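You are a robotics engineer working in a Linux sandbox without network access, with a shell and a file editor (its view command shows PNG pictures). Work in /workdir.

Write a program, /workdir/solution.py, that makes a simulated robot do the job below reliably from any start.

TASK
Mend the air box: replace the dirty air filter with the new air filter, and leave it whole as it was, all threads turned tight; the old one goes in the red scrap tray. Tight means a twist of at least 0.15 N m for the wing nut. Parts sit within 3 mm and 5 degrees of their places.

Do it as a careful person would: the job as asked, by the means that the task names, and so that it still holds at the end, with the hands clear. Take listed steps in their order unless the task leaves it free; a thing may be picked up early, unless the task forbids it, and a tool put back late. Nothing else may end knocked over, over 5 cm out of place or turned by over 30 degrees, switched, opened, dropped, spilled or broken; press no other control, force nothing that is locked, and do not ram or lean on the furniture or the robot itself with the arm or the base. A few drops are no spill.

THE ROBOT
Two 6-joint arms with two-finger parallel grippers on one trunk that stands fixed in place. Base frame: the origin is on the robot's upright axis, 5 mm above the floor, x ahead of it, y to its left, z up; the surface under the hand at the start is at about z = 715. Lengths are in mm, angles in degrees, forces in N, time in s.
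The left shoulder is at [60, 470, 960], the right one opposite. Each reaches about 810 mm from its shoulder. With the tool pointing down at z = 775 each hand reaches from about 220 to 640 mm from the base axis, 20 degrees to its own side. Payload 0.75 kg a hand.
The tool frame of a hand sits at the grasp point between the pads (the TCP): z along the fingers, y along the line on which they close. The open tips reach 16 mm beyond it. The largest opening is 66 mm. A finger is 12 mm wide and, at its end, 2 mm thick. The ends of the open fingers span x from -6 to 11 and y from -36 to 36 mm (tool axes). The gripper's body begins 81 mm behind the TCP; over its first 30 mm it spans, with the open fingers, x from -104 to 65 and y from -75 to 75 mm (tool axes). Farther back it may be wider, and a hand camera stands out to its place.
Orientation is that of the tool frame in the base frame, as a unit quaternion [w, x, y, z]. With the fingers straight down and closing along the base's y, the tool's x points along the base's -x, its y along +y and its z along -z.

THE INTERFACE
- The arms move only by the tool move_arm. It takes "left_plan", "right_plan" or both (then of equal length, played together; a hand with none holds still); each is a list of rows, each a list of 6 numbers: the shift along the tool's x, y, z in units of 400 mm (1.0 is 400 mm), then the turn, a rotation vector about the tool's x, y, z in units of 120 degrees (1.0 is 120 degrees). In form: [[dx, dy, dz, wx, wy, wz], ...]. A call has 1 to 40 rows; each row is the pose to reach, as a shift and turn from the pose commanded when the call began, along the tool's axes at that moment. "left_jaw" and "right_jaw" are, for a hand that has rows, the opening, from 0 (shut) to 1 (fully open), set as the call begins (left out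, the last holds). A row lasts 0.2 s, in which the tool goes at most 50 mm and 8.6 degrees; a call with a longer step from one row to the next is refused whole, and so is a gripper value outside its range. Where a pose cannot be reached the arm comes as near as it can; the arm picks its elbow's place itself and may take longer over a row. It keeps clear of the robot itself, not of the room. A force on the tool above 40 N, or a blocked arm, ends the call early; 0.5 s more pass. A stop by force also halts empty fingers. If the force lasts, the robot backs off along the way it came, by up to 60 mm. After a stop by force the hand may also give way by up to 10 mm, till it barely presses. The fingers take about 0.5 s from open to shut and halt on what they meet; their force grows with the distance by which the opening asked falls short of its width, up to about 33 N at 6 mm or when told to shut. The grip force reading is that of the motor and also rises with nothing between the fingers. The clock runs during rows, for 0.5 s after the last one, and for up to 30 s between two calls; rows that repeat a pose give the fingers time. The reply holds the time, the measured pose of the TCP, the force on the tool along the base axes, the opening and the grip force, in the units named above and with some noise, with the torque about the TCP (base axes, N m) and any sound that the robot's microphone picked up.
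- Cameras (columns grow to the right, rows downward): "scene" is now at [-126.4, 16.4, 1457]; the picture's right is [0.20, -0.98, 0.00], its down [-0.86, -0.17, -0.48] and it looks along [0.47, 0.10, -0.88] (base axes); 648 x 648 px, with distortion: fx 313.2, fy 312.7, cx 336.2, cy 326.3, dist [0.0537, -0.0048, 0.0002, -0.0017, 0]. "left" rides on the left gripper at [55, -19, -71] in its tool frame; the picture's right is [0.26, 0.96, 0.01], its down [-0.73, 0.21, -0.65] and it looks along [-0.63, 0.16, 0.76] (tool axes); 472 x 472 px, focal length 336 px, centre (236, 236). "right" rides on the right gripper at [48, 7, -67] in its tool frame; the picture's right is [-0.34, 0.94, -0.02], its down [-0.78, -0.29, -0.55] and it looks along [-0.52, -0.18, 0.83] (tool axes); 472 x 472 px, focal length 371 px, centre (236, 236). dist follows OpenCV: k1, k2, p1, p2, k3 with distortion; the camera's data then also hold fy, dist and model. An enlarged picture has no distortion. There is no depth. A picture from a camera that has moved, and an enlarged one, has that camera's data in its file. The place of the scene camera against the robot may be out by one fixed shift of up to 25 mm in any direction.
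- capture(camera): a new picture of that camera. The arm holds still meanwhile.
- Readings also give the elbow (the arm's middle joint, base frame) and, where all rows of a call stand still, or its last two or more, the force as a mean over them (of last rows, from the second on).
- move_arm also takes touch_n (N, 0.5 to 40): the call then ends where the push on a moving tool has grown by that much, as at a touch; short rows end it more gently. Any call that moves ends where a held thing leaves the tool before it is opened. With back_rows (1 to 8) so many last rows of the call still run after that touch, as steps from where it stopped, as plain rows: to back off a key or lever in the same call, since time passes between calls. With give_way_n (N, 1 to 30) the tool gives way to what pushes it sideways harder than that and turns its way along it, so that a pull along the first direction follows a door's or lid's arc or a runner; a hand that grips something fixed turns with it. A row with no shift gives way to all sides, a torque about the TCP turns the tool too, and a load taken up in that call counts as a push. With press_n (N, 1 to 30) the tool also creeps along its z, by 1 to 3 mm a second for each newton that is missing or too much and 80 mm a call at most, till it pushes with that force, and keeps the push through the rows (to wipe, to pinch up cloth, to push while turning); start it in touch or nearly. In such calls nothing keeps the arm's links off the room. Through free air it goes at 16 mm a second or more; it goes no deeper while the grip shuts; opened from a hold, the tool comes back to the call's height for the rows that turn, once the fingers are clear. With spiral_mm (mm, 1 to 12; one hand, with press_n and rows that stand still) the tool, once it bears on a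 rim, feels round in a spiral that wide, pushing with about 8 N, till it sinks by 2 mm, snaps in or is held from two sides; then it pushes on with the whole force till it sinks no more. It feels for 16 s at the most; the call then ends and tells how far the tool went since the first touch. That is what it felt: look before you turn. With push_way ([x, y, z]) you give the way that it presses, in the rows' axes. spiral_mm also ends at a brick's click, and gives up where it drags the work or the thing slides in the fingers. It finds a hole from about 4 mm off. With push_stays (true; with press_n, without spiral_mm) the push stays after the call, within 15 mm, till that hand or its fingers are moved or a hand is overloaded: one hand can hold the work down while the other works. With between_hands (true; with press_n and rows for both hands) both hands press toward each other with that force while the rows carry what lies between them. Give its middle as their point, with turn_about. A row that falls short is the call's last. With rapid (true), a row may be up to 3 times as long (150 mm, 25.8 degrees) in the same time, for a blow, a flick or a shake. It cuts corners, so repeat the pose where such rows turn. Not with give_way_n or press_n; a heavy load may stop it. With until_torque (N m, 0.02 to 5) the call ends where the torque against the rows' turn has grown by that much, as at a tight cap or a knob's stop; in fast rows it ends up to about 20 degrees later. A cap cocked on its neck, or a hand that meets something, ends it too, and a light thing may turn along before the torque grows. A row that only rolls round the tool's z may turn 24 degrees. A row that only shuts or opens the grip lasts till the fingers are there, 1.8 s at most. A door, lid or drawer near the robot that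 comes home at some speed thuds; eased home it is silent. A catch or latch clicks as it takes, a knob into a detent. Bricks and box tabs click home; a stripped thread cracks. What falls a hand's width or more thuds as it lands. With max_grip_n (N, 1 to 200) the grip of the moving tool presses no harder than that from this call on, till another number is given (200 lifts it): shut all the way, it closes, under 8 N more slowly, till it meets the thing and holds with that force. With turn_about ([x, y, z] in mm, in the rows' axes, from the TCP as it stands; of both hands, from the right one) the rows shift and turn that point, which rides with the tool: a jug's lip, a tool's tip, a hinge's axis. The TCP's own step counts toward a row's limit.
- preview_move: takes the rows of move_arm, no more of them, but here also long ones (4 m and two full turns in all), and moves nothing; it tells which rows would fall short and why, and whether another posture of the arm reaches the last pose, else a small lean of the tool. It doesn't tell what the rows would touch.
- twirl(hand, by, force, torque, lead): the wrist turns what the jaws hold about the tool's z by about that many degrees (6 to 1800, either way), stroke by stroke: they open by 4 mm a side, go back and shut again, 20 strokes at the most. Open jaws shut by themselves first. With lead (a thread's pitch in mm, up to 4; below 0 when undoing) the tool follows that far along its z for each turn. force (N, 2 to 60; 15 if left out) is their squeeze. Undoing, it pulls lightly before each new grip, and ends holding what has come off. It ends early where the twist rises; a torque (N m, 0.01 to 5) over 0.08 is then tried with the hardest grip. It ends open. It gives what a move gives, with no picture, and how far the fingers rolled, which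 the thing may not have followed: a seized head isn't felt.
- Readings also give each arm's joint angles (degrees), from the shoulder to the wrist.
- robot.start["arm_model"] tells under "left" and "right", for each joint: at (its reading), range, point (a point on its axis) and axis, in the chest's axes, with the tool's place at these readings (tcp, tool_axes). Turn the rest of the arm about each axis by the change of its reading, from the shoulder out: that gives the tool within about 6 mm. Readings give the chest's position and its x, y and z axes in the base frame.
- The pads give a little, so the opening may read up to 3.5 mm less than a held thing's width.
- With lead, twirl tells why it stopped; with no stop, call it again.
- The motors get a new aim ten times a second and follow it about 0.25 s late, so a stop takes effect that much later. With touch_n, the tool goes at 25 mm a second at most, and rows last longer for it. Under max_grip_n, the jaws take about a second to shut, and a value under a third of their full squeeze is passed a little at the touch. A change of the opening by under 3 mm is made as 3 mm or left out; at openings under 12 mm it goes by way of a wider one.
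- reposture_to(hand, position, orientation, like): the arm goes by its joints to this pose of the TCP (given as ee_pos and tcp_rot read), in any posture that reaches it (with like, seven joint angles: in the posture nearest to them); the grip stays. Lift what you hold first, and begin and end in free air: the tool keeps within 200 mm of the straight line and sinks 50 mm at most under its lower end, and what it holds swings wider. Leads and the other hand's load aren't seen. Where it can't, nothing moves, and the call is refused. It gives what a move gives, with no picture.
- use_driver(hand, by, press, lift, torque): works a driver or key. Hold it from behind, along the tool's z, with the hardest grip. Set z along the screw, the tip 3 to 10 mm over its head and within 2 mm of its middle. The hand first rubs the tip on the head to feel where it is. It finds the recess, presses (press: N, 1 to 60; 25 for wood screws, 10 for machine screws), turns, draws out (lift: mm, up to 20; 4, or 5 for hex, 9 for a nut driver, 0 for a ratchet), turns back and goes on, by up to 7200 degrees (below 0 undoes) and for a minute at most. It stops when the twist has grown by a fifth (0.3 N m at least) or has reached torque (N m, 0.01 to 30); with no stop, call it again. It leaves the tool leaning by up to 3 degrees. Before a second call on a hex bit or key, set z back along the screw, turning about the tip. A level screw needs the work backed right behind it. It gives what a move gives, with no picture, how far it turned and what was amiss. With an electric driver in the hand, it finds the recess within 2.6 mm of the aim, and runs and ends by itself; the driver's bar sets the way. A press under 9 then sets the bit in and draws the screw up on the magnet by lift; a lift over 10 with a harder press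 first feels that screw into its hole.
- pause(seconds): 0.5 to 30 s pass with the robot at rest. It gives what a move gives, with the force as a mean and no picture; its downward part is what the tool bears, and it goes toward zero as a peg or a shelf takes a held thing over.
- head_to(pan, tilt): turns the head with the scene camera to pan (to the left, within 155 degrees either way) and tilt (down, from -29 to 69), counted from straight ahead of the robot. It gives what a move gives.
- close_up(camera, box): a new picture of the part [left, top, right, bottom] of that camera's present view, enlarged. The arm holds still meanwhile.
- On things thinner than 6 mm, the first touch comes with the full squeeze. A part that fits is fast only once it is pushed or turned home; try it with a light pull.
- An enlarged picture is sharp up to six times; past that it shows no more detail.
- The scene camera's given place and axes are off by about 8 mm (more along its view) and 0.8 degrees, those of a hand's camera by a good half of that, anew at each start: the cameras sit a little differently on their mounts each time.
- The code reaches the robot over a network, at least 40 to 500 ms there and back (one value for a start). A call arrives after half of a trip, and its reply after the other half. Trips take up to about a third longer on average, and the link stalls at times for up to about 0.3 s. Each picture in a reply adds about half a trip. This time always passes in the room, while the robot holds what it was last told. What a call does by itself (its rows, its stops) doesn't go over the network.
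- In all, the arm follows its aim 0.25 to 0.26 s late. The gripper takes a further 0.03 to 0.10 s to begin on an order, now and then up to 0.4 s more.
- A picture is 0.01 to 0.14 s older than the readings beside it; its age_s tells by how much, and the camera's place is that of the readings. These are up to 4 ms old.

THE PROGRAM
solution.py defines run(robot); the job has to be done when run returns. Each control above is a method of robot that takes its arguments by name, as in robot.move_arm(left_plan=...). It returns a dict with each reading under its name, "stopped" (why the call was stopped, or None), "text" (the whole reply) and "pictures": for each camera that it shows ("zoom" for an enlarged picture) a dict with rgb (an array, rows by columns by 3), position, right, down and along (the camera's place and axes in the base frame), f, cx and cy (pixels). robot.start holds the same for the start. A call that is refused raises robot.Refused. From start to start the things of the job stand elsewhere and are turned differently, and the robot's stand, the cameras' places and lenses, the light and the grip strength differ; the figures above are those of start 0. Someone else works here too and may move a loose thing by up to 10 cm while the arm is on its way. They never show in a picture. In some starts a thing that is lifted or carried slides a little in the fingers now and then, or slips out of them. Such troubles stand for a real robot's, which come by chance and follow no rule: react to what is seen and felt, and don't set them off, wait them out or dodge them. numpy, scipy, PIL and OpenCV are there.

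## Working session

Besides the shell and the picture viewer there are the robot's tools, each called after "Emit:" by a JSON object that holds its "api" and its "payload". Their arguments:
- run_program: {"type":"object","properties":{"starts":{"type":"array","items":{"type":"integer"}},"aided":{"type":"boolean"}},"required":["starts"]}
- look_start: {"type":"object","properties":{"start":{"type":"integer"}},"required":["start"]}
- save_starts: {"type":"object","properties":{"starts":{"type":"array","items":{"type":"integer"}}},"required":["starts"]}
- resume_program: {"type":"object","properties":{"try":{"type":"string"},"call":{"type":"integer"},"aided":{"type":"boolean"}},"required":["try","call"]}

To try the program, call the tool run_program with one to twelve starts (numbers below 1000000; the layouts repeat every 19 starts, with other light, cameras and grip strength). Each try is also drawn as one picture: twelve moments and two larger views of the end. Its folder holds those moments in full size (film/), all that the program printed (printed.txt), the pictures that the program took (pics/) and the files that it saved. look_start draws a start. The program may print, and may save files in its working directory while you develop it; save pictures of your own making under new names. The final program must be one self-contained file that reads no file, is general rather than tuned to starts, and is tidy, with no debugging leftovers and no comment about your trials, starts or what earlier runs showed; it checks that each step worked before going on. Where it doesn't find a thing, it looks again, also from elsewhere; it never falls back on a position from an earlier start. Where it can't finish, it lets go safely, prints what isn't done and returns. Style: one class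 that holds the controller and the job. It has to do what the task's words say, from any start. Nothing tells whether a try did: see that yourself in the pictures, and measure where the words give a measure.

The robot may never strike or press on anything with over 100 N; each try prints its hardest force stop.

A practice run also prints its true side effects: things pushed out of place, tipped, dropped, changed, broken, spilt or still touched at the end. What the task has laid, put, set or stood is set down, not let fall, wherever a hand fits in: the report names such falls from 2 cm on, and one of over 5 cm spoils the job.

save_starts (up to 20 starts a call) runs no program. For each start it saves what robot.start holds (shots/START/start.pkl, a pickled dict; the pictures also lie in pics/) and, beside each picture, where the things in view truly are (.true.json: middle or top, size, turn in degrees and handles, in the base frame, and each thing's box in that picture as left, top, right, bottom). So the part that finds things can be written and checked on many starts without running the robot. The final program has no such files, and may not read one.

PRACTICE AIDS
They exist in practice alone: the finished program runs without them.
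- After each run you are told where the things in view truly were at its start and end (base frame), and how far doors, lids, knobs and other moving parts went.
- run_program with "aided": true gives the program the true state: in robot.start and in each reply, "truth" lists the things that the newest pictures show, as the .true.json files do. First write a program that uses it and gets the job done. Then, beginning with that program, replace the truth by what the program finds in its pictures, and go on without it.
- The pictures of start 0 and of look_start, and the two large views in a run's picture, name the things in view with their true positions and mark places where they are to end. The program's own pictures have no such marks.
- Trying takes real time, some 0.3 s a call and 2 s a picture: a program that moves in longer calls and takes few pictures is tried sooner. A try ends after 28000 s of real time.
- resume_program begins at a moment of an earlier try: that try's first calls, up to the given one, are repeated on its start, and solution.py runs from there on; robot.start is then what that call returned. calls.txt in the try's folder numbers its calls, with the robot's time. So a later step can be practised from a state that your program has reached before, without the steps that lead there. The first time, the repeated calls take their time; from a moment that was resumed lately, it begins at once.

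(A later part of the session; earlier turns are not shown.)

```bash
cd /workdir && sed -n 800,1220p src/b_job.py
```

```text
    def take(self, item):
        """Note that a thing is in the fingers, which have drawn it to their middle."""
        self.held, self.hold, item.where, item.failed = item, inv(self.tool()) @ item.pose, "hand", []
        middle = (self.hold @ item.middle)[:3, 3]
        across = self.hold[:3, abs(self.hold[1, :3]).argmax()]
        squaring = np.degrees(np.arcsin(np.cross(across, [0, np.sign(across[1]), 0])))
        self.hold = nudged(self.hold, np.r_[0, -middle[1], 0, squaring], middle)

    def release(self):
        item, self.held = self.held, None
        item.pose, item.where = self.tool() @ self.hold, "table"
        self.ease()
        self.let_go()

    def let_go(self):
        self.jaws(min(self.reading("opening") + 20, 66))

    def withdraw(self):
        self.move(self.tool() @ shift(z=-35), 8)

    def pick(self, item, grasp):
        width = item.widths[abs(grasp[:3, 1]).argmax()]
        self.close_in(item, grasp, width + 20 if item.model is NUT else 66)
        if not self.grip(width):
            item.where = None
            item.failed.append(grasp)
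            raise InterruptedError(f"the fingers missed the {item.name}")
        self.take(item)
        self.move(shift(z=18) @ self.tool(), 4)

    def set_down(self, item, goal, kind):
        """Carry the held thing to a place on the table or in the tray and stand it there."""
        middle = (goal @ item.middle)[:3, 3]
        self.travel(shift(z=20) @ self.reachable(goal @ inv(self.hold), middle), 20)
        self.sight_hold()
        if kind == "tray":
            self.check_tray()
        target = self.reachable(goal @ inv(self.hold), middle)
        target = shift(z=lowest(item.model, goal) - lowest(item.model, target @ self.hold)) @ target
        self.settle(shift(z=min(45 if kind == "tray" else 25, (self.tool() - target)[2, 3])) @ target, 3)
        if self.lower(target, 16) > (23 if kind == "tray" else 11):
            self.table, item.spot = self.table & ~footprint(corners(item.model, goal)), None
            self.tray.where = None if kind == "tray" else "table"
            self.withdraw()
            raise InterruptedError(f"something lies where the {item.name} was to go")
        self.release()
        self.withdraw()
        item.spot = None
        if kind == "table":
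            item.pose = level(item.pose)
            self.expect(item, 12, 0, 0.3)
        else:
            self.find(item)

    def check_tray(self):
        """Make sure that the tray has stayed where it was."""
        for view in self.views:
            pic = self.close_up(view, self.tray.pose, 150)
            hide(pic, fingers(66) + PALM + placed(self.held.model, self.hold), self.tool())
            pose, quality = match([pic], TRAY, [self.tray.pose], 30, 3, [8, 8, 0.05, 0.1, 0.1, 4])
            if quality > GOOD_FIT and apart(pose, self.tray.pose) < 22:
                return
        self.lose(self.tray)

    def insert(self, item, seat):
        """Line the held part up with its seat and lower it; where it catches, lift it and feel around."""
        def tool_at(offset, height):
            tool = inv(self.link) @ shift(*offset, height) @ self.box.pose @ seat @ inv(self.hold)
            if tilt_of(tool @ DOWN) > item.lean + 4 or norm(turn_of(self.reachable(tool) @ inv(tool))) > 3 + height / 4:
                raise InterruptedError(f"the {item.name} sits askew in the fingers")
            return tool

        def line_up(offset, height, tolerance):
            for _ in range(4):
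                self.settle(tool_at(offset, height), 0.8 * tolerance, 5)
                if not self.observe():
                    return
                if abs((self.tool() - tool_at(offset, height)) @ self.hold @ foot)[:2].max() < tolerance:
                    return

        foot = np.c_[item.model[0][0][:28], np.ones(28)].T
        self.link = np.eye(4)
        self.travel(tool_at((0, 0), item.catch + 22), 20)
        height = (self.tool() - tool_at((0, 0), 0))[2, 3]
        self.sight_hold()
        line_up((0, 0), height, 4)
        if self.lower(tool_at((0, 0), item.catch + 8)) > 5:
            self.box.where = None
            raise InterruptedError(f"the {item.name} met something over its seat")
        for offset in PROBES:
            line_up(offset, item.catch + 3, 0.8)
            self.lower(tool_at(offset, 0), 1)
            before = self.hold
            self.sight_hold()
            seen = self.observe()
            if not seen:
                self.hold = min(before, self.hold, key=lambda hold: hold[2, 3])
            error = inv(self.box.pose @ seat) @ self.link @ self.tool() @ self.hold
            if max(error[2, 3], (error @ foot)[2].max() - 2) < item.catch / 2 and not (seen and norm(error[:2, 3]) > 3):
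                return
            self.move(shift(z=max(item.catch + 5 - error[2, 3], 4)) @ self.tool(), 3)
        raise InterruptedError(f"the {item.name} does not go into its seat")

    def transfer(self, item, where):
        """Take a thing one leg toward a place; tells whether it is there."""
        if item.where == where:
            return True
        if where != "table":
            self.step_back()
        arm, grasp, goal, kind = self.route(item, where)
        self.use(arm)
        anchor = self.tray if kind == "tray" else self.box
        relative = inv(anchor.pose) @ goal
        if not self.held and kind == "tray":
            self.travel(self.reachable(shift(z=130) @ goal @ grasp @ shift(x=45), goal[:3, 3]))
            self.expect(self.tray, 30, 12)
            self.tray.pose = level(shift(z=(self.box.pose - self.tray.pose)[2, 3]) @ self.tray.pose)
        if item.model is NUT and item.where == "box":
            self.unscrew(item)
            goal = self.route(item, where)[2]
        elif not self.held:
            hid_box = item.where == "astray" and apart(item.pose, self.box.pose) < 100
            self.pick(item, grasp)
            if hid_box and kind == "box":
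                return False
        if kind != "box":
            self.set_down(item, anchor.pose @ relative if kind == "tray" else goal, kind)
            return item.where == where
        self.insert(item, relative)
        self.release()
        if item.model is NUT:
            self.note(self.box, shift(*(item.pose - self.link @ item.pose)[:3, 3]) @ self.box.pose)
            item.where = "box"
        else:
            item.pose = self.link @ item.pose
            self.withdraw()
            self.find(item)
        return item.where == where

    def slide_box(self, way):
        """Slide the shut box over the table by its tube; way is a shift and a turn."""
        ends = self.box.pose, nudged(self.box.pose, way)
        self.use(min(self.arms, key=lambda arm: max(stretch(arm, pose) for pose in ends)))
        self.view_box()
        start = self.box.pose
        heading = np.degrees(np.arctan2(way[1], way[0])) - yaw_of(start)
        grasps = [shift(z=100) @ turn(z=heading + flip) @ DOWN @ shift(x=-PAD_CENTRE) for flip in (90, 270)]
        self.close_in(self.box, min(grasps, key=lambda grasp: abs(self.roll(start @ grasp))))
        self.jaws(0)
        gripped = self.tool()
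        target = nudged(level(gripped @ DOWN) @ DOWN, way, self.box.pose[:3, 3])
        with suppress(InterruptedError):  # friction alone can stop an outstretched arm
            self.move(target, 4)
            self.move(shift(*(target - self.tool())[:2, 3]) @ target, 4)
        way = slide_between(gripped, self.tool())
        self.note(self.box, nudged(self.box.pose, way))
        self.drawn += way
        self.ease()
        self.jaws(66)
        self.withdraw()
        self.view_box(span=25, spin=12)
        self.drawn += slide_between(start, self.box.pose) - way

    # ------------------------------------------------------------ the wing nuts

    def on_nut(self, nut, grasp, way):
        """Of the two upright tool poses for a grasp of a nut, the one that leaves the wrist most roll this way."""
        poses = [level(nut.pose) @ turn(z=flip) @ grasp for flip in (0, 180)]
        return min(poses, key=lambda pose: way * self.roll(pose) + 1000 * (abs(self.roll(pose)) > ROLL_LIMIT - 10))

    def sight_nut(self, nut, spin):
        """Look at a nut on its stud that should be between the open fingers."""
        nut.pose = level(nut.pose)
        self.expect(nut, 5, spin, 0.3)
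        if apart(nut.pose, self.tool()) > 11:
            raise InterruptedError("the air box has moved")

    def face_nut(self, nut, grasp, way):
        """With the fingers round a nut on its stud: open, wind the wrist back, look, and get ready to grip.

        Each grip drags the loose box a little toward the hand, so the hand stays on the side that it came from.
        """
        if self.reading("opening") < WING_SPAN + 11:
            self.jaws(WING_SPAN + 14)
        self.spin(self.roll(self.on_nut(nut, grasp, way)) - self.roll(self.tool()))
        self.sight_nut(nut, 90)
        creep = (nut.pose - self.box.pose @ nut.seat)[:2, 3]
        goal = shift(*np.clip(-0.3 * creep, -1, 1)) @ self.on_nut(nut, grasp, way)
        if abs(self.roll(goal) - self.roll(self.tool())) > 15:
            self.spin(self.roll(goal) - self.roll(self.tool()))
        self.settle(goal)

    def grip_wings(self, nut, way):
        self.face_nut(nut, WING_GRASP, way)
        return self.grip(WING_SPAN)

    def wrench(self, nut, way, strokes):
        """Inch a nut round by its body, the fingers' edges behind its wings; tells whether it got tight."""
        self.face_nut(nut, nut.grips[0] @ turn(z=22 * way) @ DOWN @ shift(x=-PAD_CENTRE), way)
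        if not self.grip(nut.widths[1]):
            return False
        self.ease()
        twists = [0, 0]
        for _ in range(strokes):
            angle = -way * (5 if max(twists[-2:]) < TIGHT / 2 else 2.5)
            step = shift(x=PAD_CENTRE) @ turn(z=angle) @ shift(x=-PAD_CENTRE)
            if self.play([[*step[:3, 3], 0, 0, angle]]) or abs(self.reading("opening") - nut.widths[1]) > 7:
                break
            twists.append(self.reading("ft_torque")[2])
            if np.mean(twists[-3:]) > TIGHT or twists[-1] > 1.35 * TIGHT:
                return True
        return False

    def roll_left(self, way):
        return min(180, ROLL_LIMIT - way * self.roll(self.tool()))

    def centre_camera(self, nut):
        """Refine the camera's place against the roll axis from two looks at a nut, half a turn apart."""
        places = []
        for roll in (90, -90):
            self.spin(roll - self.roll(self.tool()))
            self.sight_nut(nut, 0)
            places.append(apply(nut.pose, [0, 0, 9]))
        error = self.tool()[:3, :3].T @ (places[1] - places[0]) / 2
        self.arm.mount = shift(*np.clip(-error[:2], -2, 2)) @ self.arm.mount

    def reach_nut(self, nut):
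        """Come down round a nut that is on its stud."""
        self.use(min(self.arms, key=lambda arm: stretch(arm, nut.pose)))
        pic = self.view_box()
        self.sight(nut, 4, 90, 0.3, pic)
        grasp = min((self.on_nut(nut, WING_GRASP, way) for way in (1, -1)), key=lambda pose: abs(self.roll(pose)))
        self.travel(shift(z=30) @ grasp)
        self.settle(shift(z=30) @ grasp, 2)
        pic = self.expect(self.box, 6, 0)
        if not self.sight(nut, 6, 90, 0.3, pic):
            nut.where = None
            raise InterruptedError(f"the {nut.name} is not on its stud")
        self.jaws(WING_SPAN + 14)
        grasp = frame((nut.pose @ WING_GRASP)[:3, 3], grasp)
        self.settle(shift(z=18) @ grasp, 1.5)
        self.lower(grasp)
        self.settle(grasp)
        self.centre_camera(nut)

    def unscrew(self, nut):
        """Turn a nut off in half turns and lift it clear of its stud."""
        self.reach_nut(nut)
        if not nut.undone:
            self.wrench(nut, 1, 8)
        for _ in range(30):
            if not self.grip_wings(nut, 1):
                continue
            hold, angle = inv(self.tool()) @ nut.pose, self.roll_left(1)
            self.ease()
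            self.spin(angle)
            nut.pose = self.tool() @ hold
            if not self.holds(WING_SPAN):
                continue
            nut.undone += angle
            if nut.undone > 360 * THREAD + 90:
                low = self.tool()
                self.move(shift(z=8) @ low, 2)
                if (self.tool() - low)[2, 3] > 4:
                    nut.pose, nut.undone = self.tool() @ hold, 0
                    self.take(nut)
                    return
                self.move(low, 2)
        raise RuntimeError(f"the {nut.name} does not come off")

    def screw_on(self, nut):
        """Run a nut down that rests on its stud between the open fingers, and tighten it."""
        rises = []
        for _ in range(36):
            if not self.grip_wings(nut, -1):
                continue
            rises.append((nut.pose - self.box.pose @ nut.seat)[2, 3] + THREAD)
            hold, angle = inv(self.tool()) @ nut.pose, self.roll_left(-1)
            if len(rises) < 3 or rises[-1] > rises[0] - 0.7:
                self.move(shift(z=-2) @ self.tool(), 2)
            else:
                self.ease()
            if len(rises) < 2 * THREAD - 2:
                stopped = self.spin(-angle, 15, until_torque=0.15)
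            else:
                stopped = any(self.spin(-angle / 2, 3, until_torque=0.1) for _ in range(2))
            nut.pose = self.tool() @ hold
            if (stopped or not self.holds(WING_SPAN)) and self.wrench(nut, -1, 26):
                break
        else:
            nut.where = None
            raise InterruptedError(f"the {nut.name} does not get tight")
        self.jaws(WING_SPAN + 14)
        self.ease()
        self.withdraw()
        self.sight(self.box, 15)

    def fasten(self, nut):
        """Take a nut one leg toward being tight on its stud; tells whether it is."""
        if nut.where == "box":
            self.reach_nut(nut)
        if not self.transfer(nut, "box"):
            return False
        self.screw_on(nut)
        self.find(nut)
        if nut.where == "box" and (nut.pose - self.box.pose @ nut.seat)[2, 3] > 2.5 - THREAD:
            self.transfer(nut, "table")  # it has jammed before its seat
        return nut.where == "box"

    # ------------------------------------------------------------ the whole job

    def back_off(self):
        """Take empty fingers away from whatever they were at."""
        if self.arm.out and not self.held:
            self.ease()
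            self.let_go()
            self.withdraw()

    def persist(self, step, *arguments):
        """Repeat a step till it is done, starting over when a thing slips, is moved or catches."""
        troubled = False
        for _ in range(10):
            try:
                if troubled:
                    self.back_off()
                for item in self.things:
                    if item.where is None:
                        self.find(item)
                if step(*arguments):
                    return
                troubled = False
            except InterruptedError as trouble:
                print(f"Starting over, as {trouble}.")
                troubled = True
        raise RuntimeError("it failed too often")

    def draw_near(self):
        """Slide the box to where the hands can do the job; tells whether it is there."""
        start, place = self.box.pose, self.working_place()
        if apart(place, start) > 1:
            self.slide_box(np.r_[(place - start)[:3, 3], 0, 0, 0])
        return apart(place, start) <= 1

    def push_back(self):
        """Slide the box back by as much as it was drawn near; tells whether that is done."""
        if max(norm(self.drawn[:2]), abs(self.drawn[5])) > 15:
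            self.slide_box(-self.drawn)
            return False
        self.stow()
        return True

    def give_up(self):
        """Put down what is held and take the arm to its rest."""
        troubles = (InterruptedError, RuntimeError, ValueError, cv2.error, self.robot.Refused)
        with suppress(*troubles):
            if self.held:
                self.transfer(self.held, "table")
        with suppress(*troubles):
            if self.held:
                self.lower(shift(z=(self.box.pose - self.tool() @ self.hold)[2, 3]) @ self.tool())
                self.release()
                self.withdraw()
        with suppress(*troubles):
            self.back_off()
            self.stow()

    def run(self):
        steps = [("find the things", self.survey),
                 ("bring the box within reach", self.draw_near),
                 *((f"take off the {part.name}", self.transfer, part, "table") for part in (*self.nuts, self.cover)),
                 ("put the dirty filter in the scrap tray", self.transfer, self.old, "tray"),
                 *((f"fit the {part.name}", self.transfer, part, "box") for part in (self.new, self.cover)),
                 *((f"tighten the {nut.name}", self.fasten, nut) for nut in self.nuts),
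                 ("leave the box where it stood", self.push_back)]
        for index, (_, *step) in enumerate(steps):
            try:
                self.persist(*step)
            except (RuntimeError, ValueError, cv2.error, self.robot.Refused) as trouble:
                self.give_up()
                print(f"Stopped, as {trouble}. Not done: {'; '.join(step[0] for step in steps[index:])}.")
                return
        print("The new filter is in, the box is shut and tight, and the dirty filter is in the scrap tray.")


def run(robot):
    AirBoxRepair(robot).run()
```

```bash
cd /workdir && cat src/c_debug.py; cat mk.sh; cat dev/L.sh; cat dev/tr.py; ls runs/034_start62 | head -20
```

```text
# ======================= DEBUG =======================
import pickle as _pk, traceback as _tb, time as _time, sys as _sys
np.set_printoptions(precision=1,suppress=True,linewidth=220)
_LOG=open('log.txt','w'); _J=[None]; _N=[0]; _C=[0]; _REC=[]; _P=[0]
def log(*a): print(f'[{_C[0]}]',*[('['+' '.join('%g'%(round(v,1)+0) for v in x)+']') if isinstance(x,np.ndarray) and x.ndim==1 else x for x in a],file=_LOG,flush=True)
def v6(T): return np.r_[T[:3,3],turn_of(T)]
def v4(T): return np.r_[T[:3,3],yaw_of(T),tilt_of(T)]
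_picture=picture
def picture(data,*a):
    p=_picture(data,*a); p.rgb=data['rgb']; p.call=_C[0]; p.idx=_P[0]; _P[0]+=1; return p
_match=match
def match(pics,model,guesses,*a):
    t=_time.process_time(); T,q=_match(pics,model,guesses,*a); f=_sys._getframe(1)
    if f.f_code.co_name.startswith('<'): f=f.f_back
    it=f.f_locals.get('item') or _J[0].held
    tag=f.f_code.co_name+'_'+(it.name.replace(' ','').replace('wing','')[:8] if it else '')
    _shot(pics,model,T,q,tag,guesses[0],_time.process_time()-t); return T,q
_fit=fit
def fit(pics,model,guess,*a):
    T,q=_fit(pics,model,guess,*a); f=_sys._getframe(1)
    if f.f_code.co_name.startswith('watch'): _shot(pics,model,T,q,'wfit_'+('stud' if len(model)==2 else 'nut' if model is NUT else 'box'),guess)
    return T,q
def _shot(pics,model,T,q,tag,g,t=0):
    ims=[]
    for pic in pics:
        im=(255*(pic.rgb[...,::-1]/255.)**.65).astype(np.uint8); im[pic.clear<.5,2]=70; k=708/len(im); im=cv2.resize(im,(708,708),interpolation=cv2.INTER_CUBIC)
        for u in (traced(pic,model,T)[1]+.5)*k-.5:
            if abs(u).max()<5000: cv2.circle(im,tuple(np.round(u*16).astype(int)),16,(0,255,0),-1,cv2.LINE_AA,4)
        ims.append(im)
    cv2.imwrite(f'{_N[0]:03d}_{tag}.jpg',np.hstack(ims)); log(f'  #{_N[0]} {tag} {"".join(p.camera[0] for p in pics)} q {q:.2f}',v4(T),'chg',np.r_[(T-g)[:3,3],turn_of(T@inv(g))],'%.0fs'%t if t>3 else '')
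    _REC.append(dict(n=_N[0],tag=tag,T=T,g=g,q=q,model=model,tool=_J[0].tool(),opening=_J[0].reading('opening'),truth=_J[0].state.get('truth'),box=_J[0].box.pose,pics=[dict(call=pic.call,idx=pic.idx,cam=pic.pose,f=pic.focal,c=pic.centre,clear=np.packbits(pic.clear>.5)) for pic in pics])); _N[0]+=1
def _strip(p):
    if p is None: return None
    w=SimpleNamespace(**{k:v for k,v in vars(p.whole).items() if k not in ('planes','colours','rgb','whole')}); w.clear=np.float16(w.clear); w.whole=w
    return moved(w,p.fix)
def _light(s):
    arms=[SimpleNamespace(**{**vars(a),'view':_strip(a.view)}) for a in s.arms]
    return dict(arms=arms,arm=arms[s.arm.name=='right'],overview=_strip(s.overview),views=[_strip(v) for v in s.views])
def _wrap(name,after=None):
    f=getattr(AirBoxRepair,name)
    def g(self,*a,**k):
        d=[getattr(x,'name',x) for x in a if not isinstance(x,np.ndarray) and not hasattr(x,'planes') and not callable(x)]
        if after is None: log(name,*d,self.arm.name,'t',self.state['time'])
        if name in ('persist','insert','set_down','screw_on','find') and after is None: _pk.dump({k:v for k,v in vars(self).items() if k not in ('robot','state')}|_light(self),open(f'state_{_C[0]}.pk','wb'))
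        try: r=f(self,*a,**k)
        except Exception as e:
            if name in ('transfer','screw_on','slide_box','find','survey') and after is None: log('!!',name,repr(e),'\n      TRUTH',_tr(self,'filter','nut','cover','black air','scrap tray'))
            raise
        if after: 
            t=after(self,r,*a)
            if t is not None: log('  '+name,*t)
        return r
    setattr(AirBoxRepair,name,g)
def _tr(s,*names): return [(t['name'],t['centre'],t['yaw'],t['tilt']) for t in s.state.get('truth',[]) if any(n in t['name'] for n in names)]
for _n in 'persist screw_on slide_box transfer find calibrate unscrew insert set_down check_seated close_in wrench fasten'.split():
    if hasattr(AirBoxRepair,_n): _wrap(_n)
_wrap('route',lambda s,r,*a:(a[0].name,r[0].name,'lean %.0f'%tilt_of(r[1]@DOWN),v4(r[2]),r[3]) if _sys._getframe(2).f_code.co_name!='reserve_spots' else None)
_wrap('working_place',lambda s,r:(v4(s.box.pose),v4(r),[None if p.spot is None else v4(p.spot)[[0,1,3]] for p in s.parts]))
_wrap('lower',lambda s,r,*a:('%.1f'%r,'xy',(s.tool()-a[0])[:2,3],s.reading('wrist_force')) if len(a)>1 or r>3 else None)
_wrap('grip',lambda s,r,*a:(s.reading('opening'),s.reading('finger_force'),s.tool()[:3,3]) if a[0]!=30 or not r else None)
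_wrap('play',lambda s,r,*a:('W o',s.reading('opening'),'T',s.reading('ft_torque')[2],'F',s.reading('wrist_force'),apply(s.tool(),[4.5,0,0])) if _sys._getframe(2).f_code.co_name=='wrench' else None)
def print(*a,**k):
    import builtins
    if k or a==('CRASH',): builtins.print(*a,**k)
    else: log('PRINT',*a)
_wrap('sight_hold',lambda s,r,*a:(r,v6(s.hold@s.held.grips[0]@DOWN)[:3],'tilt',lean_of(s.hold@DOWN)[:2]))
def _rel(s,it):
    tr=s.state.get('truth',[]); b=[t for t in tr if t['name']=='black air box']; out=[]
    for t in tr:
        if b and it.name.split()[0].replace('first','wing').replace('second','wing') in t['name']:
            out.append(np.r_[apply(turn(z=-yaw_of(s.box.pose)-wrap(b[0]['yaw']-yaw_of(s.box.pose),180)),np.subtract(t['centre'],b[0]['centre']))+[0,0,45.6]-(it.seat@it.middle)[:3,3],wrap(t['yaw']-b[0]['yaw'],180),t['tilt']])
    return min(out,key=lambda v:norm(v[:3])) if out else ''
_wrap('observe',lambda s,r,*a:(r,v4(inv(s.box.pose@s.held.seat)@s.link@s.tool()@s.hold),'true',_rel(s,s.held),'link',(s.link@s.tool()-s.tool())[:3,3]))
_wrap('find',lambda s,r,it:(it.where,) if it.seat is None else (it.where,v4(inv(s.box.pose@it.seat)@it.pose),'true',_rel(s,it)))
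_wrap('centre_camera',lambda s,r,*a:(s.arm.mount[:3,3],turn_of(s.arm.skew)))
_wrap('calibrate',lambda s,r,*a:(s.arm.mount[:3,3],turn_of(s.arm.skew)))
_wrap('spin',lambda s,r,*a:('%.0f'%a[0],'q6',s.reading('joint angles')[6],'o',s.reading('opening'),'T',s.reading('ft_torque')[2],'F',s.reading('wrist_force'),s.tool()[:3,3]) if s.reading('opening')<36 else None)
_wrap('settle',lambda s,r,*a:('poor',v6(inv(s.reachable(a[0]))@s.tool())) if norm((inv(s.reachable(a[0]))@s.tool())[:3,3]*[1,1,.6])>(a[1] if len(a)>1 else 1) else None)
_call=AirBoxRepair.call
def _c(self,control,**k):
    r=_call(self,control,**k); _C[0]+=1
    ex=[l for l in r['text'].split('\n') if l and not l.startswith(('time','left_','right_','chest','head pan','taken','stops so far')) and 'joints allow' not in l] if control=='move_arm' else []
    if ex or r['stopped']: log('  TEXT',r['stopped'],ex)
    return r
AirBoxRepair.call=_c
_TR=[]; _move=AirBoxRepair.move
def _m(self,goal,pace=30,learn=False):
    q0=self.joints(); b=self.arm.bias.copy()
    try: _move(self,goal,pace,learn)
    finally:
        q1=self.joints(); _TR.append(dict(c=_C[0],by=_sys._getframe(1).f_code.co_name,arm=self.arm.name,q0=q0,q1=q1,qt=backward(self.arm,within_reach(self.arm,self.as_read(goal)),q1),qa=backward(self.arm,self.arm.command,q1),bias=b,F=self.reading('wrist_force'),T=self.reading('ft_torque'),J=forward(self.arm,q1)[1],miss=(self.tool()-goal)[:3,3],held=self.held and self.held.name))
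AirBoxRepair.move=_m
def _restore(job,folder,n,start):
    st=_pk.load(open(f'/workdir/runs/{folder}/state_{n}.pk','rb')); vars(job).update(st)
    for x in job.filters: x.model=FILTER
    for x in job.nuts: x.model=NUT
    for p in [job.overview]+job.views+[a.view for a in job.arms]: p.clear=p.whole.clear=np.float32(p.whole.clear)
def run(robot):
    if 'arm_model' not in robot.start or 'scene' not in robot.start.get('pictures',{}):
        st=_pk.load(open('/workdir/shots/3/start.pkl','rb')); robot.start.setdefault('arm_model',st['arm_model']); robot.start['pictures']=st['pictures']
    job=_J[0]=AirBoxRepair(robot); t=_time.time()
    try: _main(job)
    except Exception: log(''.join(l for l in _tb.format_exc().splitlines(True) if not set(l.strip())<=set('~^') and ', in g' not in l and 'r=f(self' not in l)); print('CRASH')
    finally: _pk.dump(_REC,open('rec.pk','wb')); _pk.dump(_TR,open('trace.pk','wb')); log('END real %.0f cpu %.0f'%(_time.time()-t,_time.process_time()))
def _main(job): job.run()
#!/bin/bash
cd /workdir; cat src/a_vision.py src/b_job.py src/c_debug.py "$@" > solution.py; python3 -c "import ast;ast.parse(open('/workdir/solution.py').read())"
L () 
{ 
    awk -F'[][]' -v a=$2 -v b=$3 '($2>=a && $2<=b) || (/TRUTH/ && p>=a && p<=b){print} {if($2+0>0 && !/TRUTH/)p=$2}' runs/$1/log.txt | cut -c1-${4:-150}
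}
import pickle,sys,numpy as np
f=lambda v,k=2:' '.join(('%'+'%d.%df'%(k+3,k))%x for x in v)
for r in pickle.load(open(f'/workdir/runs/{sys.argv[1]}/trace.pk','rb')):
    if int(sys.argv[2])<=r['c']<=int(sys.argv[3]):
        J=[1,2,4]
        print(r['c'],r['by'][:6],'q',f(r['q1'][J],0),'want',f((r['qt']-r['q0'])[J]),'got',f((r['q1']-r['q0'])[J]),'aim-q',f((r['qa']-r['q1'])[J]),'b',f(r['bias'][:,[1,2]].ravel(),1),'miss',f(r['miss'],1),'F',f(r['F'],0))
000_spot_airbox.jpg
001_spot_newfilte.jpg
002_spot_scraptra.jpg
003_calibrate_.jpg
004_sight_airbox.jpg
005_calibrate_.jpg
006_sight_airbox.jpg
007_spot_airbox.jpg
008_sight_airbox.jpg
009_sight_airbox.jpg
010_sight_airbox.jpg
011_sight_airbox.jpg
012_sight_airbox.jpg
013_sight_firstnut.jpg
014_sight_airbox.jpg
015_sight_firstnut.jpg
016_sight_firstnut.jpg
017_sight_firstnut.jpg
018_sight_firstnut.jpg
019_sight_firstnut.jpg
```

```bash
cd /workdir && . dev/L.sh; L 034_start62 700 960 260
```

```text
[700]   settle poor [-0.6 0.9 -0.4 -0.1 0.2 0.1]
[701]   #179 wfit_box s q 0.81 [392.2 -81.5 708.7 34.1 0] chg [0.2 0 0 0 0 0] 
[701]   #180 watch_nut_firstnut s q 0.66 [446.4 -46.8 803.2 -55.5 0.2] chg [0.3 -1.1 0 0 0 0.5] 
[701]   #181 wfit_nut s q 0.88 [447 -45.3 803.2 -56.3 0.2] chg [0.6 1.5 0 0 0 -0.8] 
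[701]   #182 wfit_stud s q 0.00 [445.2 -45.7 788.7 34.1 0] chg [0 0 0 0 0 0] 
[702]   #183 wfit_box l q 0.55 [392.3 -81.7 708.7 34.9 0] chg [0.3 -0.2 0 0 0 0.8] 
[702]   #184 watch_nut_firstnut l q 0.80 [447.3 -44.9 803.2 -56.2 0.2] chg [1.3 0.7 0 0 0 -0.2] 
[702]   #185 wfit_nut l q 0.74 [447.2 -45.8 803.2 -56.2 0.2] chg [-0.1 -0.9 0 0 0 0.1] 
[702]   #186 wfit_stud l q 0.52 [444.7 -45.1 788.7 34.9 0] chg [0 0 0 0 0 0] 
[702]   observe True [1.7 -0.8 8.8 -90.6 0.2] true [2.3 -1.2 7.1 89 2] link [-1 -2.1 2.7]
[710]   settle poor [-0.3 -0.8 2.6 0.1 -0.1 0]
[711]   #187 wfit_box s q 0.80 [392 -81.7 708.7 34.1 0] chg [0.1 -0.1 0 0 0 0] 
[711]   #188 watch_nut_firstnut s q 0.67 [442.8 -47.9 800.1 -55.2 0.2] chg [-1.6 -1.5 0 0 0 0.7] 
[711]   #189 wfit_nut s q 0.67 [442 -47.8 800.1 -54.8 0.2] chg [-0.8 0 0 0 0 0.4] 
[711]   #190 wfit_stud s q 0.00 [445 -45.8 788.7 34.1 0] chg [0 0 0 0 0 0] 
[712]   #191 wfit_box l q 0.60 [392.3 -81.8 708.7 35 0] chg [0.3 -0.2 0 0 0 0.9] 
[712]   #192 watch_nut_firstnut l q 0.78 [444.3 -45 800.1 -56.2 0.2] chg [-0.1 1.3 0 0 0 -0.3] 
[712]   #193 wfit_nut l q 0.77 [443.9 -45.3 800.1 -55.9 0.2] chg [-0.3 -0.2 0 0 0 0.3] 
[712]   #194 wfit_stud l q 0.00 [444.7 -45.1 788.7 35 0] chg [0 0 0 0 0 0] 
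[712]   observe True [-1.7 -1.5 3.9 -89.6 0.8] true [-0.8 -0.3 4.1 89 2] link [-1.2 -3.5 1.2]
[717]   #195 wfit_box s q 0.79 [392.2 -81.5 708.7 34.1 0] chg [0.2 0 0 0 0 0] 
[717]   #196 watch_nut_firstnut s q 0.71 [445.4 -45.8 802.5 -55.4 0.1] chg [0.1 -0.2 0 0 0 0.5] 
[717]   #197 wfit_nut s q 0.82 [446.2 -44.3 802.5 -56.2 0.1] chg [0.8 1.5 0 0 0 -0.8] 
[717]   #198 wfit_stud s q 0.00 [445.2 -45.6 788.7 34.1 0] chg [0 0 0 0 0 0] 
[718]   #199 wfit_box l q 0.53 [392.3 -81.7 708.7 35 0] chg [0.3 -0.1 0 0 0 0.9] 
[718]   #200 watch_nut_firstnut l q 0.80 [446.2 -45.4 802.5 -55.9 0.1] chg [0.9 0.2 0 0 0 -0.1] 
[718]   #201 wfit_nut l q 0.73 [445.9 -46.1 802.5 -55.4 0.1] chg [-0.2 -0.7 0 0 0 0.5] 
[718]   #202 wfit_stud l q 0.60 [444.6 -45 788.7 35 0] chg [-0.1 0 0 0 0 0] 
[718]   observe True [1 0.9 9 -90.3 0.1] true [1.2 0.7 8.1 89 3] link [-1.2 -2.3 2.3]
[726]   settle poor [0.7 -0.4 0.4 0.1 -0.1 0]
[727]   #203 wfit_box s q 0.81 [392 -81.6 708.7 34.1 0] chg [0.1 -0.1 0 0 0 0] 
[727]   #204 watch_nut_firstnut s q 0.80 [442.8 -46.7 802.4 -55.3 0.1] chg [-1.4 -1.4 0 0 0 0.7] 
[727]   #205 wfit_nut s q 0.82 [443.8 -45.1 802.4 -56 0.1] chg [1 1.7 0 0 0 -0.8] 
[727]   #206 wfit_stud s q 0.00 [445 -45.8 788.7 34.1 0] chg [0 0 0 0 0 0] 
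[728]   #207 wfit_box l q 0.54 [392.2 -81.7 708.7 35 0] chg [0.3 -0.1 0 0 0 0.9] 
[728]   #208 watch_nut_firstnut l q 0.80 [444.4 -44.8 802.4 -55.9 0.1] chg [0.2 0.5 0 0 0 0.1] 
[728]   #209 wfit_nut l q 0.79 [444.1 -45.2 802.4 -54.6 0.1] chg [-0.4 -0.4 0 0 0 1.3] 
[728]   #210 wfit_stud l q 0.50 [444.5 -45 788.7 35 0] chg [-0.1 -0.1 0 0 0 0] 
[728]   observe True [-0.6 1.2 7.9 -90 0.3] true [-0.2 0.5 6.1 89 3] link [-1.5 -2 2.5]
[730]   lower 1.4 xy [-0.3 -0.4] [8.6, 8.4, 1.2]
[731]   #211 sight_hold_firstnut r q 0.59 [4.2 0.1 17.4 178.3 179.7] chg [0.5 0.2 0.4 0 -0.1 0.3] 
[731]   #212 sight_hold_firstnut r q 0.69 [1 -1.6 20.7 180 174] chg [-3.2 -1.8 3.3 0.2 -5.7 1.7] 
[731]   sight_hold True [2.9 -1.6 2.3] tilt [0.2 -6]
[732]   #213 wfit_box s q 0.82 [392.3 -81.5 708.7 34.1 0] chg [0.3 0.1 0 0 0 0] 
[732]   #214 watch_nut_firstnut s q 0.52 [444 -50.6 792.4 -57.4 5.9] chg [-0.7 -1.3 0 0 0 0.4] 
[732]   #215 wfit_nut s q 0.62 [446.1 -49.1 792.4 -58.3 5.9] chg [2.1 1.5 0 0 0 -0.9] 
[732]   #216 wfit_stud s q 0.00 [445.3 -45.6 788.7 34.1 0] chg [0 0 0 0 0 0] 
[733]   #217 wfit_box l q 0.48 [392.9 -82.5 708.7 34.6 0] chg [0.9 -1 0 0 0 0.5] 
[733]   #218 watch_nut_firstnut l q 0.69 [445.1 -47.3 792.4 -57.3 5.9] chg [0.4 2 0 0 0 0.5] 
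[733]   #219 wfit_nut l q 0.55 [445.4 -47.2 792.4 -57.4 5.9] chg [0.3 0.1 0 0 0 0] 
[733]   #220 wfit_stud l q 0.00 [445.6 -46.2 788.7 34.6 0] chg [0 0 0 0 0 0] 
[733]   observe True [-1.1 -3.3 -3.2 -92.2 5.7] true [-0.8 -0.3 0.1 89 0] link [-0.1 -1.9 1.6]
[740]   #221 wfit_box s q 0.82 [392 -81.8 708.7 34.1 0] chg [0 -0.3 0 0 0 0.1] 
[740]   #222 watch_nut_firstnut s q 0.52 [444 -47.6 803.4 -55.3 0] chg [-1 -1.8 0 0 0 0.6] 
[740]   #223 wfit_nut s q 0.47 [445.9 -46.9 803.4 -56 0] chg [1.9 0.8 0 0 0 -0.8] 
[741]   #224 wfit_box l q 0.63 [392.6 -82.4 708.7 35.2 0] chg [0.6 -0.9 0 0 0 1.1] 
[741]   #225 watch_nut_firstnut l q 0.67 [445 -46.3 803.4 -54.7 0] chg [0 -0.6 0 0 0 1.2] 
[741]   #226 wfit_nut l q 0.50 [445.3 -46.5 803.4 -54.2 0] chg [0.3 -0.2 0 0 0 0.5] 
[741]   observe False [0 -0.1 8.7 -89.9 0] true [0.4 1.3 12.1 -89 6] link [-0.3 -1.8 1.6]
[743]   lower 1.6 xy [0.7 0.1] [7.3, 6.8, 8.4]
[744]   #227 sight_hold_firstnut r q 0.82 [1.5 -1.4 20.4 179 174.3] chg [0.6 0.2 -0.4 0 0.3 -1] 
[744]   sight_hold True [3.4 -1.4 2] tilt [0.1 -5.7]
[745]   #228 wfit_box s q 0.81 [391.7 -81.9 708.7 34.1 0] chg [-0.3 -0.4 0 0 0 0.1] 
[745]   #229 watch_nut_firstnut s q 0.54 [444.2 -46.4 796.7 -54.5 0.6] chg [-1.4 -1.4 0 0 0 0.3] 
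[745]   #230 wfit_nut s q 0.55 [445.4 -45.4 796.7 -55.1 0.6] chg [1.2 0.9 0 0 0 -0.6] 
[746]   #231 wfit_box l q 0.63 [392.6 -82.4 708.7 35.3 0] chg [0.7 -0.8 0 0 0 1.2] 
[746]   #232 watch_nut_firstnut l q 0.69 [445.6 -45.2 796.7 -53.8 0.6] chg [-0.1 -0.2 0 0 0 1] 
[746]   #233 wfit_nut l q 0.54 [445.9 -45.4 796.7 -53.5 0.6] chg [0.3 -0.2 0 0 0 0.2] 
[746]   observe False [0.9 0.2 2 -88.9 0.6] true [1 2.1 5.1 -89 6] link [-0.2 -1.8 1.6]
[748] screw_on first wing nut right t 1167.0
[751]   #234 sight_firstnut r q 0.37 [440.5 -42.6 792.7 -145.3 0] chg [-5 0.5 -2.4 0 0 -91.8] 
[751]   #235 sight_firstnut r q 0.43 [440.4 -42.7 792.8 -133.2 0] chg [-5.1 0.4 -2.3 0 0 -79.7] 
[751] !! screw_on InterruptedError('the first wing nut is not where it was') 
      TRUTH [('black air box', [392.0, -79.0, 756.0], -145.0, 0), ('new air filter', [391.0, -79.0, 752.0], 36.0, 0), ('grey air box cover', [392.0, -79.0, 783.0], -145.0, 0), ('wing nut', [434.0, -41.0, 800.0], -107.0, 73), ('wing nut', [291.0, -207.0, 719.0]
[751] PRINT Starting over, as the first wing nut is not where it was.
[754] find first wing nut right t 1174.9
[759]   #236 registered_ s q 0.84 [391.9 -81.8 708.4 34.2 0.1] chg [0.1 -2.1 1.2 0.1 0 0.1] 
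[760]   #237 registered_ s q 0.87 [391.9 -81.7 708.6 34.1 0.1] chg [-0.9 0.2 1.4 0.1 -0.1 0] 
[761]   #238 registered_ l q 0.91 [391.7 -80.8 709.3 34.3 0.2] chg [-1.2 1.1 2.2 0.1 -0.1 0.2] 
[762]   #239 registered_ l q 0.92 [392.5 -80.4 708.4 34.1 0.1] chg [-0.4 1.5 1.3 0.1 -0.1 0] 
[763]   #240 registered_ r q 0.85 [389.9 -76.9 704.4 36.5 0.6] chg [-3 4.9 -2.7 -0.5 -0.4 2.4] 
[764]   #241 registered_ r q 0.85 [394.1 -78.8 704.1 36.3 0.9] chg [1.2 3 -3 -0.6 -0.7 2.1] 
[767]   #242 examine_firstnut slr q 0.33 [432.9 -33.5 785.9 -90.6 4.6] chg [-12.7 9.6 -9.2 1.1 4.5 -37] 
[773]   #243 examine_firstnut slr q 0.25 [499.9 -32 705.2 -68 3.3] chg [-3.1 3.6 -2 0 3.3 -14.4] 
[776]   #244 examine_firstnut slr q 0.32 [505 -38.1 718.9 -100.9 118.5] chg [-8 10 11.7 -30.5 117.9 -34.5] 
[779]   #245 examine_firstnut slr q 0.23 [309.9 -137.1 715.6 -101.1 93.5] chg [-5.7 -1.4 8.4 -32.5 91.9 -47.9] 
[782]   #246 examine_firstnut slr q 0.00 [488 81.9 707.1 -53.5 0] chg [0 0 0 0 0 0] 
[788]   #247 examine_firstnut slr q 0.91 [438.1 -41.5 797.7 -98.4 120.6] chg [5.1 -5.9 10.6 30 -119 -27] 
[788]   find astray [-4 8.1 4.6 -132.5 120.6] true [-9.6 13.2 -8.9 48 122]
[788] fasten first wing nut right t 1181.8
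[788] transfer first wing nut box right t 1181.8
[789]   #248 registered_ s q 0.84 [392.6 -82 707.3 34.1 0.1] chg [-0.3 -0.1 0.1 0 0.1 0] 
[790]   #249 registered_ s q 0.88 [393 -81.8 707.1 34.1 0] chg [0.3 0.2 -0.1 0 0 0] 
[791]   #250 registered_ l q 0.91 [392.6 -81.4 707.4 34.1 0.1] chg [-0.4 0.5 0.2 0.1 0 0] 
[792]   #251 registered_ l q 0.92 [393.1 -81.8 707.3 34.2 0] chg [0.1 0 0.2 0 0 0] 
[793]   #252 registered_ r q 0.87 [393 -81.9 707.1 34.1 0] chg [0.1 0 -0.1 0 0 0] 
[794]   #253 registered_ r q 0.84 [392.9 -81.8 707.1 34.2 0] chg [-0.1 0 0 0 0 0] 
[794]   route first wing nut left lean 80 [373 73 710.4 -45 30] astray
[795] close_in first wing nut 50 left t 1219.5
[798]   #254 sight_firstnut l q 0.97 [423.9 -61.7 807.7 -101.7 122] chg [-14.2 -20.2 10 -0.6 -1.3 -6.3] 
[801]   #255 sight_firstnut l q 0.93 [424.1 -63.2 807.4 -102.3 123.2] chg [0.2 -1.4 -0.4 -0.7 -1 5.4] 
[804]   lower 5.8 xy [-4.7 -1.1] [-14.1, 25.1, 9.4]
[804] !! transfer InterruptedError('the fingers met something at the first wing nut') 
      TRUTH [('black air box', [394.0, -81.0, 756.0], -146.0, 0), ('new air filter', [393.0, -81.0, 752.0], 34.0, 0), ('grey air box cover', [395.0, -82.0, 783.0], -146.0, 0), ('wing nut', [433.0, -41.0, 796.0], -99.0, 122), ('wing nut', [291.0, -207.0, 719.0]
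[804] PRINT Starting over, as the fingers met something at the first wing nut.
[807] fasten first wing nut left t 1240.8
[807] transfer first wing nut box left t 1240.8
[814]   #256 registered_ s q 0.73 [395.1 -88.8 709.4 32.2 0.9] chg [2.1 -6.9 2.3 0.6 0.6 -2] 
[815]   #257 registered_ s q 0.85 [396.2 -88.9 708.5 32.3 0.7] chg [-0.5 0.2 1.3 0.6 0.4 0.1] 
[816]   #258 registered_ l q 0.44 [375.9 -1.6 707.3 31.4 3.3] chg [-21.3 87.4 0.2 -2 -2.6 -0.9] 
[817]   #259 registered_ r q 0.84 [397.6 -88.2 706.3 32.3 0.6] chg [0.4 0.8 -0.8 0.5 0.3 0] 
[818]   #260 registered_ r q 0.80 [397.2 -89.1 706.8 32.4 0.5] chg [0.1 0 -0.3 0.3 0.3 0.1] 
[818]   route first wing nut left lean 80 [353 43 710.4 -45 30] astray
[819] close_in first wing nut 50 left t 1266.7
[822]   #261 sight_firstnut l q 0.97 [428.5 -73.4 807.2 -103.6 123.1] chg [4.3 -10.2 -0.1 0.2 0 -4.3] 
[825]   #262 sight_firstnut l q 0.97 [428.9 -69.5 807.4 -104.4 123.1] chg [0.5 3.9 0.2 -0.6 0.2 5.2] 
[830]   lower 4.0 xy [-2.5 0.1] [-9.9, 12.6, 10.6]
[831]   lower 10.2 xy [-3.9 -1.7] [-15.0, 23.6, 9.2]
[831] !! transfer InterruptedError('the fingers met something at the first wing nut') 
      TRUTH [('black air box', [400.0, -89.0, 756.0], -149.0, 0), ('new air filter', [400.0, -90.0, 752.0], 31.0, 0), ('grey air box cover', [401.0, -91.0, 783.0], -149.0, 0), ('wing nut', [441.0, -51.0, 796.0], -102.0, 122), ('wing nut', [291.0, -207.0, 719.0
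[831] PRINT Starting over, as the fingers met something at the first wing nut.
[834] fasten first wing nut left t 1293.4
[834] transfer first wing nut box left t 1293.4
[841]   #263 registered_ s q 0.72 [402.7 -97.3 708.5 29.3 0.2] chg [5.5 -8.2 1.3 0.1 0.2 -3] 
[842]   #264 registered_ s q 0.79 [404.5 -97.4 707 29.4 0.1] chg [0.9 0.1 -0.2 0.1 -0.1 0.1] 
[843]   #265 registered_ l q 0.48 [384.2 -13.9 701.3 28.9 2.7] chg [-20.1 83.5 -5.8 -1.5 -2.3 -0.5] 
[844]   #266 registered_ l q 0.90 [409.4 -87.7 704.1 30.2 1.2] chg [5 9.7 -3.1 0.1 -1.2 0.8] 
[845]   #267 registered_ r q 0.86 [404.4 -96.7 706.7 29.2 0.2] chg [0 0.7 -0.4 0.2 -0.1 -0.1] 
[846]   #268 registered_ r q 0.82 [404.4 -98.2 707.4 29.2 0.2] chg [0 -0.8 0.2 -0.1 -0.1 -0.1] 
[846]   route first wing nut left lean 80 [402.1 53.7 710.4 -30 30] astray
[847] close_in first wing nut 50 left t 1320.3
[850]   #269 sight_firstnut l q 0.97 [434.3 -83.7 809.7 -110.9 122.4] chg [5.4 -14.2 2.3 -0.3 0.9 -9.5] 
[853]   #270 sight_firstnut l q 0.95 [435.6 -82 806.5 -108 122.9] chg [1.3 1.7 -3.2 -0.4 -0.4 8.9] 
[856]   lower 8.2 xy [-2.5 -1.2] [-15.3, 26.3, 8.8]
[856] !! transfer InterruptedError('the fingers met something at the first wing nut') 
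      TRUTH [('black air box', [408.0, -100.0, 756.0], -153.0, 0), ('new air filter', [408.0, -100.0, 752.0], 27.0, 0), ('grey air box cover', [409.0, -101.0, 783.0], -153.0, 0), ('wing nut', [451.0, -64.0, 796.0], -106.0, 122), ('wing nut', [291.0, -207.0, 71
[856] PRINT Starting over, as the fingers met something at the first wing nut.
[859] fasten first wing nut left t 1342.5
[859] transfer first wing nut box left t 1342.5
[866]   #271 registered_ s q 0.71 [409.4 -106.8 709.2 25.6 0.3] chg [5.1 -9.4 2.1 0 0.3 -3.7] 
[867]   #272 registered_ s q 0.76 [411.3 -107.1 707.5 25.7 0.1] chg [0.4 0.1 0.3 0.1 0 0] 
[868]   #273 registered_ l q 0.46 [390.1 -24.2 698.2 25.1 2.3] chg [-21.5 83 -8.9 -1.6 -1.7 -0.6] 
[869]   #274 registered_ l q 0.90 [417.7 -97.1 704.6 26.7 1.3] chg [6.1 10.1 -2.6 0.1 -1.3 1] 
[870]   #275 registered_ r q 0.85 [411.7 -105.9 706.5 25.7 0.3] chg [0.1 1.2 -0.7 0.3 0.1 0.1] 
[871]   #276 registered_ r q 0.74 [411.3 -108.7 707.7 25.8 0.2] chg [-0.3 -1.5 0.6 -0.1 0.1 0.1] 
[871]   route first wing nut left lean 80 [382.1 33.7 710.4 -30 30] astray
[872] close_in first wing nut 50 left t 1369.8
[875]   #277 sight_firstnut l q 0.95 [444.1 -96.8 806.7 -111.8 123.5] chg [8.5 -14.9 0.2 -0.7 -0.4 -6.8] 
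[878]   #278 sight_firstnut l q 0.93 [444.3 -93.6 806.7 -111.8 123.3] chg [0.2 3.2 0 0.3 0 6] 
[881]   lower 5.8 xy [-3 -2.4] [-15.8, 26.0, 11.0]
[881] !! transfer InterruptedError('the fingers met something at the first wing nut') 
      TRUTH [('black air box', [413.0, -106.0, 756.0], -154.0, 0), ('new air filter', [412.0, -107.0, 752.0], 26.0, 0), ('grey air box cover', [413.0, -107.0, 784.0], -154.0, 1), ('wing nut', [456.0, -72.0, 797.0], -108.0, 121), ('wing nut', [291.0, -207.0, 71
[881] PRINT Starting over, as the fingers met something at the first wing nut.
[884] fasten first wing nut left t 1391.3
[884] transfer first wing nut box left t 1391.3
[891]   #279 registered_ s q 0.69 [414.1 -113.3 708.9 23.3 0.2] chg [2.5 -6.2 1.7 -0.1 0.1 -2.4] 
[892]   #280 registered_ s q 0.74 [416 -113.6 707.1 23.3 0.1] chg [0.6 0 0 0 -0.1 0.1] 
[893]   #281 registered_ l q 0.49 [393.4 -31 698.2 22.7 2.5] chg [-22.5 82.6 -9 -2 -1.5 -0.6] 
[894]   #282 registered_ l q 0.88 [423.1 -103.5 704.3 24.4 1.4] chg [7.1 10 -2.9 0 -1.4 1.1] 
[895]   #283 registered_ r q 0.83 [416.4 -111.5 706 23.3 0.3] chg [0.4 2.1 -1.1 0.3 -0.1 -0.1] 
[896]   #284 registered_ r q 0.73 [415.8 -114.7 707.2 23.3 0.2] chg [-0.2 -1.2 0.1 -0.2 0 -0.1] 
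[896]   route first wing nut right lean 80 [378.9 -274.1 710.4 165 30] astray
[897] close_in first wing nut 50 right t 1418.5
[900]   #285 sight_firstnut r q 0.97 [467.6 -80.3 802.3 -110.2 124.8] chg [23.3 13.3 -4.5 0 -1.5 -1.4] 
[903]   #286 sight_firstnut r q 0.97 [467.7 -79 802 -110.4 125.2] chg [0 1.3 -0.2 0.3 -0.6 5.9] 
[921]   settle poor [-0.4 -1.8 -2.7 0.3 0 0.2]
[923] set_down first wing nut astray right t 1465.3
[927]   #287 sight_hold_firstnut r q 0.82 [11.4 -0.5 12.9 83.1 101.4] chg [3.5 -0.5 1.2 0.1 -1.4 -6.9] 
[927]   sight_hold True [-6.6 1.7 9.2] tilt [9.5 78]
[934]   lower 4.0 xy [0.7 0] [-8.2, -3.0, 14.9]
[937] find first wing nut right t 1494.5
[943]   #288 registered_ s q 0.73 [417.2 -114 706.3 24.3 2.5] chg [1.2 -0.4 -0.9 2.3 1 1] 
[944]   #289 registered_ s q 0.72 [417.3 -114.1 706.1 24.3 2.5] chg [0.8 -0.2 -1 2.3 1.1 0] 
[945]   #290 registered_ l q 0.59 [414.5 -113.9 708 24.1 0.5] chg [-2.1 0 0.9 -0.5 -0.1 -0.2] 
[946]   #291 registered_ l q 0.70 [418.1 -117.1 705.6 24.4 1.3] chg [1.5 -3.2 -1.5 1.3 0.3 0.1] 
[947]   #292 registered_ r q 0.69 [414.8 -110.5 706.3 25.4 0.8] chg [-1.8 3.4 -0.9 0.8 -0.3 1.2] 
[948]   #293 registered_ r q 0.63 [415.3 -119.4 708.6 27.1 1.5] chg [-1.2 -5.5 1.5 -1.4 -0.4 2.8] 
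[951]   #294 examine_firstnut slr q 0.43 [376.6 -283.1 716.8 145.5 25.7] chg [-3.4 -9 2.5 3.1 -3.2 -20.3] 
[957]   #295 examine_firstnut slr q 0.62 [382.4 -276.1 706.6 155.2 2.9] chg [-6 8.9 -0.6 2.4 -1.6 -10.7] 
```

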